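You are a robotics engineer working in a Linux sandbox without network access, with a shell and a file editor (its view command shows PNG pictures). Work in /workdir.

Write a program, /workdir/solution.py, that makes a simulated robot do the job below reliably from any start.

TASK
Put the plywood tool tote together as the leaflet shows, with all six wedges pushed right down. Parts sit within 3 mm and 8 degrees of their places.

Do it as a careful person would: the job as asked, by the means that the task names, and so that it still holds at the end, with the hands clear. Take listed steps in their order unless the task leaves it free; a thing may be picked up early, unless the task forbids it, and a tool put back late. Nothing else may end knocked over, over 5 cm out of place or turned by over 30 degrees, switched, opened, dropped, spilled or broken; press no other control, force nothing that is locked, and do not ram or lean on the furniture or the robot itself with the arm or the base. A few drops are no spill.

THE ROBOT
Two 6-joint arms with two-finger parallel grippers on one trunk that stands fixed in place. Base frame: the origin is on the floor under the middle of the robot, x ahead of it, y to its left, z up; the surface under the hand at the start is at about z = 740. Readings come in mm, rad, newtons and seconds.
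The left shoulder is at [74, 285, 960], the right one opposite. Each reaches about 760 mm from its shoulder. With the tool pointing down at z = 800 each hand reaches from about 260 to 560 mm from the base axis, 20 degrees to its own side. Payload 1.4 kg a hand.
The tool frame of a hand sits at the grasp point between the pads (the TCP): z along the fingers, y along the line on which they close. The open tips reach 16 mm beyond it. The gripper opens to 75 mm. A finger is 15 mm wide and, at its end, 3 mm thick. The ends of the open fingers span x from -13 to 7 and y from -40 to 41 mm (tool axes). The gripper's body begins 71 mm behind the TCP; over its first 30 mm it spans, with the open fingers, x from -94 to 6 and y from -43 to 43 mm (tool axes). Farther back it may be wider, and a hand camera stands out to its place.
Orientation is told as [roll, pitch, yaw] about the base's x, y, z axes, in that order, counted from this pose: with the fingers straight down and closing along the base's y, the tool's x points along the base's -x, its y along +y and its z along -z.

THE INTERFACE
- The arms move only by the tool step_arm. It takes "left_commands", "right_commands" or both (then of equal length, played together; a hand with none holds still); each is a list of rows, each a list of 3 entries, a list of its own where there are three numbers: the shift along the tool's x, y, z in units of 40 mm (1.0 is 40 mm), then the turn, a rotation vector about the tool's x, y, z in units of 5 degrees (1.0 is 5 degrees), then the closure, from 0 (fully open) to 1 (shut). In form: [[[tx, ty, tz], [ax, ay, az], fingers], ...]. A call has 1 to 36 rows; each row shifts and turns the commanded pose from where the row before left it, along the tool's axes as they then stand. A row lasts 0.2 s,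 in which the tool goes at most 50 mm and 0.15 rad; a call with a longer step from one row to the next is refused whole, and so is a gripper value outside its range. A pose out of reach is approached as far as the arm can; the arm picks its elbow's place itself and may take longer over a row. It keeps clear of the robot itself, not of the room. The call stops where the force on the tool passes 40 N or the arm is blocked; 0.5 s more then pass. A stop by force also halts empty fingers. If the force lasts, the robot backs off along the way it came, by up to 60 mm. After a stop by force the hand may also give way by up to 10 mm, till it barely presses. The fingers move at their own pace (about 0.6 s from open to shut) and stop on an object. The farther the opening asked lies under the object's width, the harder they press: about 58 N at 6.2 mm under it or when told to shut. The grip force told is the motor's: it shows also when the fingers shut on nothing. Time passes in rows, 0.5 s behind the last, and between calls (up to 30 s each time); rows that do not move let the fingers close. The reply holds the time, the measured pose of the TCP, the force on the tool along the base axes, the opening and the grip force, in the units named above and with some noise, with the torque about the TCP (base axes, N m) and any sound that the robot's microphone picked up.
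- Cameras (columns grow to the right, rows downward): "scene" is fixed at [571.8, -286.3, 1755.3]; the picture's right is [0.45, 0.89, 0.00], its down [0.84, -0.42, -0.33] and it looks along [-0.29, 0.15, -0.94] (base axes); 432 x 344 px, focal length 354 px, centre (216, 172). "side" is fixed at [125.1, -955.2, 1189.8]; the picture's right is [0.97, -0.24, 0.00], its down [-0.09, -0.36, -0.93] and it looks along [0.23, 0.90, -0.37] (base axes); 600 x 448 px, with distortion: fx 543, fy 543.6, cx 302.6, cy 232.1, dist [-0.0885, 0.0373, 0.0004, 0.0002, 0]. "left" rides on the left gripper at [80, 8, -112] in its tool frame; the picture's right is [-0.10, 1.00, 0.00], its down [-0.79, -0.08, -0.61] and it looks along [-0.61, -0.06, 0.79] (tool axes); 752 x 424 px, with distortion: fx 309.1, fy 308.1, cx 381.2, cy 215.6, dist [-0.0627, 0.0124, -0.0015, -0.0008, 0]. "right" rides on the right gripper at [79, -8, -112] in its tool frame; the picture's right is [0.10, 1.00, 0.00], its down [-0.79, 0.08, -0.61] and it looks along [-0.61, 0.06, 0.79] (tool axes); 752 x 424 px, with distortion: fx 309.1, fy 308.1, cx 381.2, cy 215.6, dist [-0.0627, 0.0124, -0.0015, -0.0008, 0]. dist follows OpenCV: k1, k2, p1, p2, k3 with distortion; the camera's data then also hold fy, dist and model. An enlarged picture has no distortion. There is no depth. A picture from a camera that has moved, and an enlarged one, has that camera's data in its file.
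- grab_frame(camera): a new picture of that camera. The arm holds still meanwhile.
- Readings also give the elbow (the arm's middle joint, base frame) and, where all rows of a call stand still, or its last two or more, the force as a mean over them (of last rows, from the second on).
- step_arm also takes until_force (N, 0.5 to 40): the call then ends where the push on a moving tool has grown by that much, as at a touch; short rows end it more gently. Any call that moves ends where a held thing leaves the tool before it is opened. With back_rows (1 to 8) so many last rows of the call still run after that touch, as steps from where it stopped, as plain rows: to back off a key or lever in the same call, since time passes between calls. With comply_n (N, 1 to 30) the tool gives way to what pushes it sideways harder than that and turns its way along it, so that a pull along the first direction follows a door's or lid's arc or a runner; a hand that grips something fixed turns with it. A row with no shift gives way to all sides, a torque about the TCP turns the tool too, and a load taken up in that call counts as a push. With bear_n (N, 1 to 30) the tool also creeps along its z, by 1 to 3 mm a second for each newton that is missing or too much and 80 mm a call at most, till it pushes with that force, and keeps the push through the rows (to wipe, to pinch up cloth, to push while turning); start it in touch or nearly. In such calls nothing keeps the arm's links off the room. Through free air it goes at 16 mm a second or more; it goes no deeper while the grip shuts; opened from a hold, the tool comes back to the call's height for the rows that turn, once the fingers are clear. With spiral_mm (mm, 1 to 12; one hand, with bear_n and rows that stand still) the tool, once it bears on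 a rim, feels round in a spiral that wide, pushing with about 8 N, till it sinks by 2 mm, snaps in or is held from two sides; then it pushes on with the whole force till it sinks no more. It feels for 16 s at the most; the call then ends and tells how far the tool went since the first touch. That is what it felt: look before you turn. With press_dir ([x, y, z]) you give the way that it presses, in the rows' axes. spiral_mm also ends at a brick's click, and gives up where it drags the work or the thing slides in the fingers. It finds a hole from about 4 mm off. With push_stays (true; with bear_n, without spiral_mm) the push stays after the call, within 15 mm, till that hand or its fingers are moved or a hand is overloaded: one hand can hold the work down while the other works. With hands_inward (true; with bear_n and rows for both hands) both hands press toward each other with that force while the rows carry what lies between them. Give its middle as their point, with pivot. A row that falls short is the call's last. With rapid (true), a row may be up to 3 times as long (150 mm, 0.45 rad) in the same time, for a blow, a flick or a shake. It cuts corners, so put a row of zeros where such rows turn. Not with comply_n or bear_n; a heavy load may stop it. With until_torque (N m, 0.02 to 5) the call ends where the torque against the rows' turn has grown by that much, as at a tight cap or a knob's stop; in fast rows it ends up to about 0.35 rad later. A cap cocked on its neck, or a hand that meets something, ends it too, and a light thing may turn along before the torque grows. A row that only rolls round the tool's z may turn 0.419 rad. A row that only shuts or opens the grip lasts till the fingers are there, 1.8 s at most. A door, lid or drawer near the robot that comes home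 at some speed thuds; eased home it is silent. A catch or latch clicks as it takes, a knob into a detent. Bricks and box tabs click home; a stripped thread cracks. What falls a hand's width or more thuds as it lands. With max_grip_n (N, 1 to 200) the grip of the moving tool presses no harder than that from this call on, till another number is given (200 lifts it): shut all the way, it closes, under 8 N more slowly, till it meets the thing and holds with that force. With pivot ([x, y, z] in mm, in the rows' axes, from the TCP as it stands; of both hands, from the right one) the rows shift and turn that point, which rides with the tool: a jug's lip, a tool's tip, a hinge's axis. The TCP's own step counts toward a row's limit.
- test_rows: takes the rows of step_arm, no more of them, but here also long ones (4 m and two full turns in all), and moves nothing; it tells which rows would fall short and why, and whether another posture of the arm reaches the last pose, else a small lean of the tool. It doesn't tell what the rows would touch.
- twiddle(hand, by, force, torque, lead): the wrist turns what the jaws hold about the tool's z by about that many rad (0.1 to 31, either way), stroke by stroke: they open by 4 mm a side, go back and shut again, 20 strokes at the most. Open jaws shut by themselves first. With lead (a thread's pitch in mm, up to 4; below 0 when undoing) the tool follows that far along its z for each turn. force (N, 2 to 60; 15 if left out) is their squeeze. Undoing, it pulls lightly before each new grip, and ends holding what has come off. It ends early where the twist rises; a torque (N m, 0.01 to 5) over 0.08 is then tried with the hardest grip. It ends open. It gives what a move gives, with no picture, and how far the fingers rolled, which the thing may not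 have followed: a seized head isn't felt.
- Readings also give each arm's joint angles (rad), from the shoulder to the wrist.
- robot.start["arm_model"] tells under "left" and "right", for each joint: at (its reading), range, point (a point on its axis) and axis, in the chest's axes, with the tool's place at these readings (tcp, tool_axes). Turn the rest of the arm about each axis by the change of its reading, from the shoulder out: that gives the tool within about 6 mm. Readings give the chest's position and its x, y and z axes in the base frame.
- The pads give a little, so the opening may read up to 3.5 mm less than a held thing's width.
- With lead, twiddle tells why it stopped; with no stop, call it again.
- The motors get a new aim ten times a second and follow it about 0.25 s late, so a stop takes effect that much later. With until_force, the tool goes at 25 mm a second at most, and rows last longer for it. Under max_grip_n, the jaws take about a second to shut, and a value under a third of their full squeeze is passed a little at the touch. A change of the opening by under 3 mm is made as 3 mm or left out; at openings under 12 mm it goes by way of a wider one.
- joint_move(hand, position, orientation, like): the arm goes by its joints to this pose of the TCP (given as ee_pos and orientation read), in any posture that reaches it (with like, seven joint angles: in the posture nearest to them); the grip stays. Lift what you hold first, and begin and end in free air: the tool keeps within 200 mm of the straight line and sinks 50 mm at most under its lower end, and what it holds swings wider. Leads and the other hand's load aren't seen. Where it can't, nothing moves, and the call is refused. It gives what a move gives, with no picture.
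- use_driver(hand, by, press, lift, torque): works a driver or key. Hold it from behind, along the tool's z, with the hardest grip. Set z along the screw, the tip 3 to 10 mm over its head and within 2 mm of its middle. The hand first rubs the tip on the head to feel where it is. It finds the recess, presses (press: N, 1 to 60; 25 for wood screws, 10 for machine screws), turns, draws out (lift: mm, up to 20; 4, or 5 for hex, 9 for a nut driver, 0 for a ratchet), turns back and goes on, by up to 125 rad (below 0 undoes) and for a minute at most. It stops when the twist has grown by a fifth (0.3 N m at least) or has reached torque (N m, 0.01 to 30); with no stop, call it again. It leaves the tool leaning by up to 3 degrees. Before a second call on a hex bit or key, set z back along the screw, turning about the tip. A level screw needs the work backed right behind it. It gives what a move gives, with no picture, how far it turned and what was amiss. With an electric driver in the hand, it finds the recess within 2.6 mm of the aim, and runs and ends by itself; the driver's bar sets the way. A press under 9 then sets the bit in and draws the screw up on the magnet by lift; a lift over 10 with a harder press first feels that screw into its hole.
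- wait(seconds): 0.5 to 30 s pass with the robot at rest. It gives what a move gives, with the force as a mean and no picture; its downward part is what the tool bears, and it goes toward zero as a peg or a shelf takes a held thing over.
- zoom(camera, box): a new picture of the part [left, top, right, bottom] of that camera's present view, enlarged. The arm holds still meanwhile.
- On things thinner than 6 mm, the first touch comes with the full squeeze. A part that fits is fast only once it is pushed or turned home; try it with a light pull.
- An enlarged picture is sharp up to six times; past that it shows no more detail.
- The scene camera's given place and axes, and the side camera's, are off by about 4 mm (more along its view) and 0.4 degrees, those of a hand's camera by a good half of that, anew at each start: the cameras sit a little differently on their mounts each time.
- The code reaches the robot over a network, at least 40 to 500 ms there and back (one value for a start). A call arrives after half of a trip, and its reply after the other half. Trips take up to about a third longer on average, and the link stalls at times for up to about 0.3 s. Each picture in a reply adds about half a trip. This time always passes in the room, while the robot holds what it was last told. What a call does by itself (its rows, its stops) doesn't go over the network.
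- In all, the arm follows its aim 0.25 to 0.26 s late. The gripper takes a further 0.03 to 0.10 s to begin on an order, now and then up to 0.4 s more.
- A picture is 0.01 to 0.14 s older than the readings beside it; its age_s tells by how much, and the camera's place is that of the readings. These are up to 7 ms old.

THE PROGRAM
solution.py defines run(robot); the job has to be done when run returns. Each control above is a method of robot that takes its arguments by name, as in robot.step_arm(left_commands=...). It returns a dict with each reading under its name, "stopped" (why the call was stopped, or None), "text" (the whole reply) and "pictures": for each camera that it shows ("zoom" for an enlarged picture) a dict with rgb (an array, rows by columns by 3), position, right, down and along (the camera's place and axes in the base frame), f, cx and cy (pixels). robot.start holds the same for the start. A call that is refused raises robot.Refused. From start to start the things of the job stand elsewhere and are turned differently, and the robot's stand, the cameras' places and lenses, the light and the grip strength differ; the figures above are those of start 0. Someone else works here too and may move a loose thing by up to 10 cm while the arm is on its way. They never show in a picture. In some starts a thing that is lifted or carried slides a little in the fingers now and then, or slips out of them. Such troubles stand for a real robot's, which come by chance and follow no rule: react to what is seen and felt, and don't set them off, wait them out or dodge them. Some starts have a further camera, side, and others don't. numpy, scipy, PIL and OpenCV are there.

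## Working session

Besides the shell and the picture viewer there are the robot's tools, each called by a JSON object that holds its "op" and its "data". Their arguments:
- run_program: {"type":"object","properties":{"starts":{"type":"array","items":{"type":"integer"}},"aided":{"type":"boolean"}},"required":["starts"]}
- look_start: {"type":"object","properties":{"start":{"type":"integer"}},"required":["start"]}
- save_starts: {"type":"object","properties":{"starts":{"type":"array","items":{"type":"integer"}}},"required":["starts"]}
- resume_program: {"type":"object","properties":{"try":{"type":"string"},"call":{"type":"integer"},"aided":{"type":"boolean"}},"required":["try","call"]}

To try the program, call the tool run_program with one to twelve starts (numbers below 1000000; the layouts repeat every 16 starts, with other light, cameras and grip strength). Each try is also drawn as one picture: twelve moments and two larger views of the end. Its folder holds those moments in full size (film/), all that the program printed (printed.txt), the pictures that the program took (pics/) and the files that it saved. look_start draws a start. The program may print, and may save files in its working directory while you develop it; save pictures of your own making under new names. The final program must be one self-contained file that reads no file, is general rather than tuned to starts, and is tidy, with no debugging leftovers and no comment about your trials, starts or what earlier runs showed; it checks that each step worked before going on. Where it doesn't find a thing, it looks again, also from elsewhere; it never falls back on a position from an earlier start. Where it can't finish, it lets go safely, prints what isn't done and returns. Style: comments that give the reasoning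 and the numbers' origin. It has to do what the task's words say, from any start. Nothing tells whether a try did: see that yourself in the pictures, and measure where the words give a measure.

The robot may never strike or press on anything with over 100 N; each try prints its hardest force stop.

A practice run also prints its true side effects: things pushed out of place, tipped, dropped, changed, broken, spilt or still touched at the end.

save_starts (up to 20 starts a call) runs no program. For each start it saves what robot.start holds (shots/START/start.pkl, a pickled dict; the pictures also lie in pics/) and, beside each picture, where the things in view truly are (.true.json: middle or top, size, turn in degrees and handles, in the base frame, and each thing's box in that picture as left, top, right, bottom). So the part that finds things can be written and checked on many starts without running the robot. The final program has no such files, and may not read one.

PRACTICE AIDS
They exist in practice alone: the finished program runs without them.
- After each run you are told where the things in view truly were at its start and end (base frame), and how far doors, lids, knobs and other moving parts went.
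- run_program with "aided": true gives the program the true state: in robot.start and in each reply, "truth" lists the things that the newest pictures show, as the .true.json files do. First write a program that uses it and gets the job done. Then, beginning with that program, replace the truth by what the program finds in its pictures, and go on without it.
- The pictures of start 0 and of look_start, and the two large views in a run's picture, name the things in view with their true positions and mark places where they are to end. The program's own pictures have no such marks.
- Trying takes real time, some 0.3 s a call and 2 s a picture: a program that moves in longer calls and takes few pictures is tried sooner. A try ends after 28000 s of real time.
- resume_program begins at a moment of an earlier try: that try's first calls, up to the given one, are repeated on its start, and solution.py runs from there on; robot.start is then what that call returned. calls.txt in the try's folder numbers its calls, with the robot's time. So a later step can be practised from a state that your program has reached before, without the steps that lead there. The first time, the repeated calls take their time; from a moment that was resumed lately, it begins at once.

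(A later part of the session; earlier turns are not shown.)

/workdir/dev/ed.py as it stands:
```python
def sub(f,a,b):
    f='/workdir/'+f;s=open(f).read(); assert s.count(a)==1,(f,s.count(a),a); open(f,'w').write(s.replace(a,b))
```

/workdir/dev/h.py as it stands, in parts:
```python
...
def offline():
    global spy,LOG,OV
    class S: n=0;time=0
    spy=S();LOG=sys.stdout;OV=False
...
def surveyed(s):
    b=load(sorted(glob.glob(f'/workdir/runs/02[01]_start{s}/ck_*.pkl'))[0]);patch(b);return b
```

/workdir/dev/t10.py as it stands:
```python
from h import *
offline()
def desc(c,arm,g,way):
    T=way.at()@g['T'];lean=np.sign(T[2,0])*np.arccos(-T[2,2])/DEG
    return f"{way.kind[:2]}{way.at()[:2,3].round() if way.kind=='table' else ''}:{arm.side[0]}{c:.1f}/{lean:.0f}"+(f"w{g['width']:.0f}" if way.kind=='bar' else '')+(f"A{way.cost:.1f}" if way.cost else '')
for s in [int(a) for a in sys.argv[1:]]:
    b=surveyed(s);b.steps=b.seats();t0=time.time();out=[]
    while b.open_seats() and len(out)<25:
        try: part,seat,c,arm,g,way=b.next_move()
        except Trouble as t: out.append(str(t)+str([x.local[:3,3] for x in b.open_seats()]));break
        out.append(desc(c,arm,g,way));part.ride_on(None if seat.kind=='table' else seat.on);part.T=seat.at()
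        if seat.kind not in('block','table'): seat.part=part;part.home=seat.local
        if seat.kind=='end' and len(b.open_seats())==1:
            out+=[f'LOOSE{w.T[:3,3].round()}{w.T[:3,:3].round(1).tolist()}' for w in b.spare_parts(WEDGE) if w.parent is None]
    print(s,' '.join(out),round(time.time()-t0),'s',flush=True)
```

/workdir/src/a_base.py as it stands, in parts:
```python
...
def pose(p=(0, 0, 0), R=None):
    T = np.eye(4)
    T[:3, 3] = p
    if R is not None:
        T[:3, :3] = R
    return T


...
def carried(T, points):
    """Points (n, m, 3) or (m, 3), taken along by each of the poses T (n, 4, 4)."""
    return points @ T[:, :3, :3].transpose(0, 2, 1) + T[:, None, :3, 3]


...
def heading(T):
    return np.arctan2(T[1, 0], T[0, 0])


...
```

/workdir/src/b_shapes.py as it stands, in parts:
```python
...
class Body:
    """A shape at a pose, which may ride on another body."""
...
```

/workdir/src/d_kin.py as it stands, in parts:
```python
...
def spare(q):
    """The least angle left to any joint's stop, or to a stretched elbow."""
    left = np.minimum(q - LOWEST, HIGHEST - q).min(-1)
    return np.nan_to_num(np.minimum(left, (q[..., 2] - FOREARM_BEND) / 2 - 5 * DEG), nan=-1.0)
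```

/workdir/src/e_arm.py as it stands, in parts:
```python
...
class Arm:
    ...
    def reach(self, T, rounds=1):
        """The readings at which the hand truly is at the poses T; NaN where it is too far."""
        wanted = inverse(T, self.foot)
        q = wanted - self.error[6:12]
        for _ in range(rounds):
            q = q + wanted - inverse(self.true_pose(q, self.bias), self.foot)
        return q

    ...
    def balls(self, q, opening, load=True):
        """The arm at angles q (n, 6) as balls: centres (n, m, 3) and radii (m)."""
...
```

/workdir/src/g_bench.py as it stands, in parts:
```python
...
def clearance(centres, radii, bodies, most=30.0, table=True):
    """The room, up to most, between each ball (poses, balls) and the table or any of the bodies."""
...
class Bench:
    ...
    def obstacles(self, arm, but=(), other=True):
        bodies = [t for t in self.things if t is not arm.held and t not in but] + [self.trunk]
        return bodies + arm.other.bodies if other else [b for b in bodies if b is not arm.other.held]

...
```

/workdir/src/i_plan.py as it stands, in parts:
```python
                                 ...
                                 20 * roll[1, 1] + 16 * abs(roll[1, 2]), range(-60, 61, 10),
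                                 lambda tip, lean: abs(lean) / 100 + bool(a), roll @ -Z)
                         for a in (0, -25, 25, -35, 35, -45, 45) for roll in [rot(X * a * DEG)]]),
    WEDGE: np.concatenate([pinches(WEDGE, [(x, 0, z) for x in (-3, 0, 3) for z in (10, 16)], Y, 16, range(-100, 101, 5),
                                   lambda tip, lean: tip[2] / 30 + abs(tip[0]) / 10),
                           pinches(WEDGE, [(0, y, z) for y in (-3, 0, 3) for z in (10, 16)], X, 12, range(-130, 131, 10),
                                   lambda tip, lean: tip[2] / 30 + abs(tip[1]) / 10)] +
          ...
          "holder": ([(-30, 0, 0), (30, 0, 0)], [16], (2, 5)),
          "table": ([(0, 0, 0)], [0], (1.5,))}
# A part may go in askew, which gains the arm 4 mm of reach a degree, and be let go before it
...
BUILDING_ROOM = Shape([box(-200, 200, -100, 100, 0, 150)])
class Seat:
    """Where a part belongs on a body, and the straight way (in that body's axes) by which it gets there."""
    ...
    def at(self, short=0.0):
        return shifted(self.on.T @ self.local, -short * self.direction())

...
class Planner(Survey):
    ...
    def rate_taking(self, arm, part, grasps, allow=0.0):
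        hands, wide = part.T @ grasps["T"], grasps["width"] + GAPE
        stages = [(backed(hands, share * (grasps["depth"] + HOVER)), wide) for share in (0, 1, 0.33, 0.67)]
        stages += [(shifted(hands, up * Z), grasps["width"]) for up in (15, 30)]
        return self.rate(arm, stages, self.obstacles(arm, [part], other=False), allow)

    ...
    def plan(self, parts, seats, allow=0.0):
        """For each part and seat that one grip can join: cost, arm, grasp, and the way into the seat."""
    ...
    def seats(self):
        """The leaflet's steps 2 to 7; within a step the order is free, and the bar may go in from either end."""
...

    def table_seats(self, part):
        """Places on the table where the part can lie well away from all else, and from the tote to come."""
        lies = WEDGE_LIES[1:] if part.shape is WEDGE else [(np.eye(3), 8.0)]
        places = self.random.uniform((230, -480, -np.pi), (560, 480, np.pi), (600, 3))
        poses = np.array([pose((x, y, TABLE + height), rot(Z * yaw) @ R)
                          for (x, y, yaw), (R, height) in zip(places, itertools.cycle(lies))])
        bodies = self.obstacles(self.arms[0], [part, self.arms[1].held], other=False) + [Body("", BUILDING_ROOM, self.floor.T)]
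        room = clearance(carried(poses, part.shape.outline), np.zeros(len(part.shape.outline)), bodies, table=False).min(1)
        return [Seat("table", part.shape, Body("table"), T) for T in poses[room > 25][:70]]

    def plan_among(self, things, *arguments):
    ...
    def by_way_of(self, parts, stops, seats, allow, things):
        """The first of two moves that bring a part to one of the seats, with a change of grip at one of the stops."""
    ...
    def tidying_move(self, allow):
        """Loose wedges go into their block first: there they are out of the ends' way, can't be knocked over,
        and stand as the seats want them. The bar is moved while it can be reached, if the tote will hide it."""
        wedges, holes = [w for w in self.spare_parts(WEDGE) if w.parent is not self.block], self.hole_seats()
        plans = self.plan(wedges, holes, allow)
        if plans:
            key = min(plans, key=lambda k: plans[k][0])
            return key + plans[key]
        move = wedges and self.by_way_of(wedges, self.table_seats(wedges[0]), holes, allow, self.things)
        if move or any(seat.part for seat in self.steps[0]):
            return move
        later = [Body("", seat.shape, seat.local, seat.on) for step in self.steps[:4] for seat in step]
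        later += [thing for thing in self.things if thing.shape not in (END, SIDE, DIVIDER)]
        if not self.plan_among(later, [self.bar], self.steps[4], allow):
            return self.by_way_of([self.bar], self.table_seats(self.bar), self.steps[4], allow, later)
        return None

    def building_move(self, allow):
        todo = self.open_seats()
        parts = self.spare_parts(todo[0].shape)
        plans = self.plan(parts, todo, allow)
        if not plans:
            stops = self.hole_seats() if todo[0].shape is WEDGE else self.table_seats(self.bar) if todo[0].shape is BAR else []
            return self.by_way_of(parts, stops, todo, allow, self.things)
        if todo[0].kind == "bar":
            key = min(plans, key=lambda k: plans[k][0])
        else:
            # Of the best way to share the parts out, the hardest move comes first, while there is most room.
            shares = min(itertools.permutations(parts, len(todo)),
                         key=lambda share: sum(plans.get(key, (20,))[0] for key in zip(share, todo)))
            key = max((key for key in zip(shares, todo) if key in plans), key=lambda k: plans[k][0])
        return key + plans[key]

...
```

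```bash
cd /workdir/dev; cat > t16.py <<'E'
from h import *
offline()
b=surveyed(8);b.steps=st=b.seats()
G=GRASPS[BAR]
for arm in b.arms:
  for allow in (0,.6):
    c=b.rate_taking(arm,b.bar,G,allow);print(arm.side,[(round(g['width']),g['T'][:3,2].round(1).tolist()) for g in G[np.isfinite(c)]])
stops=b.table_seats(b.bar);print(len(stops))
pl=b.plan([b.bar],stops,0);print([(k[1].at()[:2,3].round().tolist(),round(heading(k[1].at())/DEG),round(v[0],1)) for k,v in pl.items()])
arm=b.arms[1]
hands=b.bar.T@G['T'];sp=spare(arm.reach(hands))/DEG
k=sp>3
c,r=arm.balls(arm.reach(hands[k]),G['width'][k]+GAPE,False)
for g,s_,cc in zip(G[k],sp[k],c):
    rooms={t.name:clearance(cc[None],r,[t],table=False).min() for t in b.obstacles(arm,[b.bar],False)};n=min(rooms,key=rooms.get)
    print(g['T'][:3,3].round(),g['T'][:3,2].round(2),round(s_),n,round(rooms[n],1),round((cc[:,2]-r).min()-740))
E
python t16.py
```

```text
left [(26, [-0.5, -0.5, -0.7]), (25, [-0.3, -0.7, -0.7])]
left [(26, [-0.3, -0.5, -0.8]), (26, [-0.5, -0.5, -0.7]), (25, [-0.3, -0.7, -0.7])]
right [(25, [0.3, -0.4, -0.9]), (25, [0.2, -0.4, -0.9]), (25, [0.2, -0.4, -0.9]), (25, [0.0, -0.4, -0.9]), (25, [0.0, -0.4, -0.9]), (25, [-0.2, -0.4, -0.9]), (25, [-0.2, -0.4, -0.9]), (25, [-0.3, -0.4, -0.9]), (25, [-0.5, -0.4, -0.8]), (25, [-0.6, -0.3, -0.7]), (25, [0.6, -0.3, -0.7]), (25, [0.5, -0.4, -0.8]), (25, [0.3, -0.4, -0.9]), (25, [0.0, -0.4, -0.9]), (26, [0.3, -0.5, -0.8]), (26, [0.2, -0.6, -0.8]), (26, [0.0, -0.6, -0.8]), (26, [0.0, -0.6, -0.8]), (26, [-0.2, -0.6, -0.8]), (26, [-0.3, -0.5, -0.8]), (26, [-0.5, -0.5, -0.7]), (26, [0.2, -0.6, -0.8]), (25, [0.0, -0.7, -0.7]), (25, [-0.2, -0.7, -0.7]), (25, [0.0, -0.7, -0.7])]
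right [(25, [0.5, -0.4, -0.8]), (25, [0.3, -0.4, -0.9]), (25, [0.2, -0.4, -0.9]), (25, [0.2, -0.4, -0.9]), (25, [0.0, -0.4, -0.9]), (25, [0.0, -0.4, -0.9]), (25, [-0.2, -0.4, -0.9]), (25, [-0.2, -0.4, -0.9]), (25, [-0.3, -0.4, -0.9]), (25, [-0.3, -0.4, -0.9]), (25, [-0.5, -0.4, -0.8]), (25, [-0.6, -0.3, -0.7]), (25, [0.6, -0.3, -0.7]), (25, [0.5, -0.4, -0.8]), (25, [0.3, -0.4, -0.9]), (25, [0.0, -0.4, -0.9]), (26, [0.3, -0.5, -0.8]), (26, [0.2, -0.6, -0.8]), (26, [0.0, -0.6, -0.8]), (26, [0.0, -0.6, -0.8]), (26, [-0.2, -0.6, -0.8]), (26, [-0.3, -0.5, -0.8]), (26, [-0.5, -0.5, -0.7]), (26, [0.2, -0.6, -0.8]), (26, [0.0, -0.6, -0.8]), (26, [-0.2, -0.6, -0.8]), (25, [0.2, -0.7, -0.7]), (25, [0.0, -0.7, -0.7]), (25, [-0.2, -0.7, -0.7]), (25, [-0.3, -0.7, -0.7]), (25, [-0.5, -0.6, -0.6]), (25, [0.0, -0.7, -0.7])]
70
[]
[-136.    1.    2.] [ 0.77 -0.27 -0.58] 7 side 1.0 6
[-134.    2.    4.] [ 0.64 -0.32 -0.69] 14 side 6.8 7
[-132.    2.    5.] [ 0.5  -0.37 -0.78] 19 divider 10.2 8
[-132.    2.    5.] [ 0.5  -0.37 -0.78] 9 divider 0.9 7
[-129.    3.    6.] [ 0.34 -0.4  -0.85] 22 rest 20.9 8
[-129.    3.    6.] [ 0.34 -0.4  -0.85] 16 divider -0.6 8
[-127.    3.    7.] [ 0.17 -0.42 -0.89] 22 rest 17.7 9
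[-127.    3.    7.] [ 0.17 -0.42 -0.89] 20 divider 10.8 9
[-124.    3.    7.] [ 0.   -0.42 -0.91] 21 rest 15.0 10
[-124.    3.    7.] [ 0.   -0.42 -0.91] 22 floor 25.1 10
[-121.    3.    7.] [-0.17 -0.42 -0.89] 19 floor 11.8 9
[-121.    3.    7.] [-0.17 -0.42 -0.89] 23 floor 23.5 9
[-119.    3.    6.] [-0.34 -0.4  -0.85] 14 rest 8.6 8
[-119.    3.    6.] [-0.34 -0.4  -0.85] 22 rest 20.1 8
[-116.    2.    5.] [-0.5  -0.37 -0.78] 6 rest 2.0 7
[-116.    2.    5.] [-0.5  -0.37 -0.78] 20 rest 17.5 8
[-114.    2.    4.] [-0.64 -0.32 -0.69] 16 floor 11.1 7
[114.   2.   4.] [ 0.64 -0.32 -0.69] 16 floor 6.5 7
[116.   2.   5.] [ 0.5  -0.37 -0.78] 13 floor 8.8 8
[116.   2.   5.] [ 0.5  -0.37 -0.78] 15 floor -2.0 7
[119.   3.   6.] [ 0.34 -0.4  -0.85] 8 floor 8.5 8
[119.   3.   6.] [ 0.34 -0.4  -0.85] 15 floor 0.6 8
[121.   3.   7.] [ 0.17 -0.42 -0.89] 13 floor 1.8 9
[124.   3.   7.] [ 0.   -0.42 -0.91] 8 floor 10.3 10
[-136.    1.    2.] [ 0.77 -0.37 -0.53] 7 side 1.0 4
[-134.    2.    3.] [ 0.64 -0.44 -0.63] 14 side 6.6 4
[-134.    2.    3.] [ 0.64 -0.44 -0.63] 11 holder -7.4 -12
[-132.    3.    5.] [ 0.5  -0.5  -0.71] 19 divider 0.8 5
[-132.    3.    5.] [ 0.5  -0.5  -0.71] 19 divider -5.6 4
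[-129.    4.    6.] [ 0.34 -0.54 -0.77] 23 divider 16.0 5
[-129.    4.    6.] [ 0.34 -0.54 -0.77] 24 divider -0.7 5
[-127.    4.    6.] [ 0.17 -0.56 -0.81] 27 floor 15.1 6
[-127.    4.    6.] [ 0.17 -0.56 -0.81] 28 divider 10.6 6
[-124.    5.    7.] [ 0.   -0.57 -0.82] 30 rest 12.1 7
[-124.    5.    7.] [ 0.   -0.57 -0.82] 30 floor 16.9 7
[-121.    4.    6.] [-0.17 -0.56 -0.81] 27 floor 4.6 6
[-121.    4.    6.] [-0.17 -0.56 -0.81] 31 floor 15.4 6
[-119.    4.    6.] [-0.34 -0.54 -0.77] 23 floor -0.4 5
[-119.    4.    6.] [-0.34 -0.54 -0.77] 28 floor 15.3 5
[-116.    3.    5.] [-0.5  -0.5  -0.71] 24 floor 12.7 5
[116.   3.   5.] [ 0.5  -0.5  -0.71] 23 floor 2.3 5
[119.   4.   6.] [ 0.34 -0.54 -0.77] 20 floor 3.4 5
[119.   4.   6.] [ 0.34 -0.54 -0.77] 17 floor -4.4 5
[121.   4.   6.] [ 0.17 -0.56 -0.81] 14 floor 6.2 6
[121.   4.   6.] [ 0.17 -0.56 -0.81] 15 floor -1.7 6
[124.   5.   7.] [ 0.   -0.57 -0.82] 12 floor 3.8 7
[127.   4.   6.] [-0.17 -0.56 -0.81] 7 floor 4.8 6
[-136.    2.    2.] [ 0.77 -0.45 -0.45] 8 side 0.9 2
[-136.    2.    2.] [ 0.77 -0.45 -0.45] 6 holder -16.1 -30
[-134.    3.    3.] [ 0.64 -0.54 -0.54] 15 divider 5.7 2
[-134.    3.    3.] [ 0.64 -0.54 -0.54] 18 divider -13.5 -16
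[-132.    4.    4.] [ 0.5  -0.61 -0.61] 20 divider -6.8 3
[-132.    4.    4.] [ 0.5  -0.61 -0.61] 25 divider -5.9 -1
[-129.    5.    5.] [ 0.34 -0.66 -0.66] 23 divider 4.7 3
[-129.    5.    5.] [ 0.34 -0.66 -0.66] 30 divider -0.8 3
[-127.    5.    5.] [ 0.17 -0.7  -0.7 ] 26 floor 6.2 4
[-127.    5.    5.] [ 0.17 -0.7  -0.7 ] 34 divider 9.4 4
[-124.    6.    6.] [ 0.   -0.71 -0.71] 29 floor 1.9 5
[-124.    6.    6.] [ 0.   -0.71 -0.71] 35 floor 10.2 5
[-121.    5.    5.] [-0.17 -0.7  -0.7 ] 32 floor -2.4 4
[-121.    5.    5.] [-0.17 -0.7  -0.7 ] 32 floor 8.6 4
[-119.    5.    5.] [-0.34 -0.66 -0.66] 30 floor -6.9 3
[-119.    5.    5.] [-0.34 -0.66 -0.66] 29 floor 5.8 3
[-116.    4.    4.] [-0.5  -0.61 -0.61] 25 floor 6.0 3
[-114.    3.    3.] [-0.64 -0.54 -0.54] 20 floor 0.7 2
[114.   3.   3.] [ 0.64 -0.54 -0.54] 30 floor -4.6 2
[116.   4.   4.] [ 0.5  -0.61 -0.61] 29 floor -5.0 3
[119.   5.   5.] [ 0.34 -0.66 -0.66] 27 floor -3.3 3
[119.   5.   5.] [ 0.34 -0.66 -0.66] 19 floor -10.4 3
[121.   5.   5.] [ 0.17 -0.7  -0.7 ] 22 floor -1.4 4
[121.   5.   5.] [ 0.17 -0.7  -0.7 ] 16 floor -5.5 4
[124.   6.   6.] [ 0.   -0.71 -0.71] 16 floor 6.1 5
[124.   6.   6.] [ 0.   -0.71 -0.71] 13 floor -2.9 5
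[127.   5.   5.] [-0.17 -0.7  -0.7 ] 9 floor 0.5 4
```

```bash
cd /workdir/dev; python - <<'E'
from ed import sub
f='src/i_plan.py'
sub(f,'for a in (0, -25, 25, -35, 35, -45, 45) for roll','for a in (0, -18, 18, -26, 26, -35, 35, -45, 45) for roll')
sub(f,'lambda tip, lean: abs(lean) / 100 + bool(a), roll @ -Z)','lambda tip, lean: abs(lean) / 100 + bool(a) * (0.7 + abs(abs(a) - 35) / 20), roll @ -Z)')
sub(f,'X, 12, range(-130, 131, 10),','X, 12, range(-130, 131, 5),')
sub(f,'''          "table": ([(0, 0, 0)], [0], (1.5,))}''','''          "rest": ([(-70, 0, 0), (70, 0, 0)], [0], (1.5,)),
          "table": ([(0, 0, 0)], [0], (1.5,))}''')
sub(f,'''    def table_seats(self, part):
        """Places on the table where the part can lie well away from all else, and from the tote to come."""
        lies = WEDGE_LIES[1:] if part.shape is WEDGE else [(np.eye(3), 8.0)]
''','''    def rest_seats(self):
        """The bar lies safely on its rest, whose posts are 140 mm apart, up to 45 mm off the middle."""
        return [Seat("rest", BAR, self.rest, pose((x, 0, 27))) for x in (0, -25, 25, -45, 45)]

    def table_seats(self, lies):
        """Places on the table for a wedge, well away from all else and from the tote to come."""
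''')
sub(f,'''        bodies = self.obstacles(self.arms[0], [part, self.arms[1].held], other=False) + [Body("", BUILDING_ROOM, self.floor.T)]
        room = clearance(carried(poses, part.shape.outline), np.zeros(len(part.shape.outline)), bodies, table=False).min(1)
        return [Seat("table", part.shape, Body("table"), T) for T in poses[room > 25][:70]]
''','''        bodies = self.things + [self.trunk, Body("", BUILDING_ROOM, self.floor.T)]
        room = clearance(carried(poses, WEDGE.outline), np.zeros(len(WEDGE.outline)), bodies, table=False).min(1)
        return [Seat("table", WEDGE, Body("table"), T) for T in poses[room > 25][:90]]
''')
sub(f,'''        move = wedges and self.by_way_of(wedges, self.table_seats(wedges[0]), holes, allow, self.things)
''','''        # One that lies badly is laid down at a better angle, from where it goes into a hole or at least onto its tip.
        move = wedges and (self.by_way_of(wedges, self.table_seats(WEDGE_LIES), holes, allow, self.things) or
                           self.by_way_of(wedges, self.table_seats(WEDGE_LIES[1:]), self.table_seats(WEDGE_LIES[:1])[:30], allow, self.things))
''')
sub(f,"self.by_way_of([self.bar], self.table_seats(self.bar), self.steps[4], allow, later)","self.by_way_of([self.bar], self.rest_seats(), self.steps[4], allow, later)")
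sub(f,"self.table_seats(self.bar) if todo[0].shape is BAR","self.rest_seats() if todo[0].shape is BAR")
sub('dev/t10.py',"if seat.kind not in('block','table')","if seat.kind not in('block','table','rest')")
sub('dev/t10.py',"way.at()[:2,3].round() if","way.at()[:3,3].round() if")
E
export OMP_NUM_THREADS=1 OPENBLAS_NUM_THREADS=1; (python t10.py 1 6 8 > ../tmp/a.txt 2>&1 &) ; python t10.py 0 10 15 > ../tmp/b.txt 2>&1; sleep 5; cat ../tmp/a.txt ../tmp/b.txt
```

```text
1 bl:l0.9/0 bl:l0.9/-15 bl:l1.0/-15 ta[342. 440. 748.]:l2.0/-20 ta[480. 450. 761.]:l1.3/40 bl:l1.3/-15 en:r1.8/-20 en:l1.7/-40 we:r2.9/20 we:r2.8/35 we:l2.4/15 we:l2.3/20 si:r1.3/-30 si:l0.9/-10 di:l0.8/-20 di:r0.8/-20 ba:r1.8/30w20 we:l1.7/-45 we:r1.7/-40 68 s
6 bl:r1.1/0 ta[231. 321. 746.]:l3.4/-10 bl:r4.5/40A1.5 en:r1.8/-40 en:l1.7/-40 we:l4.6/-45A2.1 we:r3.8/6A0.6 we:r1.9/25 we:r1.7/40 si:r1.3/-30 si:l1.2/-30 di:l1.0/-30 di:r0.8/-20 ba:r1.9/36w26 we:r1.8/-45 we:l1.6/-50 35 s
8 ta[390. 376. 746.]:l1.3/0 bl:l1.8/-55 re:r2.0/0 en:l2.2/-50 en:r1.7/-40 we:l6.0/-61A3.3 we:l2.7/-55 we:r2.0/20 we:r1.9/10 si:l4.2/-51A2.3 si:r1.9/-40 di:l2.3/-50 di:r0.9/-30 ba:r2.2/0w26 we:r2.8/-35 we:r2.0/15 33 s
0 bl:r0.9/15 bl:r0.9/20 bl:r2.5/6A0.6 ta[297. 468. 746.]:l3.5/-20 bl:l3.0/-55 en:l2.1/-30 en:r1.8/-20 we:r2.8/10 we:r2.5/10 we:r2.5/15 we:r2.3/20 si:l1.9/-30 si:r0.8/-10 di:r2.1/-20 di:r0.6/-10 ba:l1.0/-50w20 we:r2.4/-5 we:l2.2/-50 46 s
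10 bl:l0.8/-20 bl:l1.1/-25 ta[ 356. -254.  761.]:r1.2/40 bl:r0.8/-15 en:l1.7/-40 en:r1.7/-40 we:l5.3/13A2.3 we:r4.3/15 we:r4.0/10 we:l2.4/15 si:r3.0/-40 si:l1.7/-30 di:l1.2/-40 di:r1.2/-30 ba:l2.5/40w26 we:l3.7/-38A2.1 we:r1.5/-55 52 s
15 bl:l0.8/-35 ta[275. 298. 748.]:l2.0/-5 bl:r5.3/31A2.3 en:r1.8/-20 LOOSE[371. -39. 746.][[0.0, -0.2, 1.0], [0.0, 1.0, 0.2], [-1.0, 0.0, 0.0]] en:l1.7/-40 we:l3.2/15 we:l2.9/40 we:r2.7/10 ta[290. 472. 746.]:l3.9/0 bl:l3.7/50 we:r2.4/20 si:r1.5/-30 si:l1.1/-10 di:l0.9/-30 di:r0.8/-20 ba:l3.0/40w26 we:r1.9/-50 we:l1.5/-55 55 s
```

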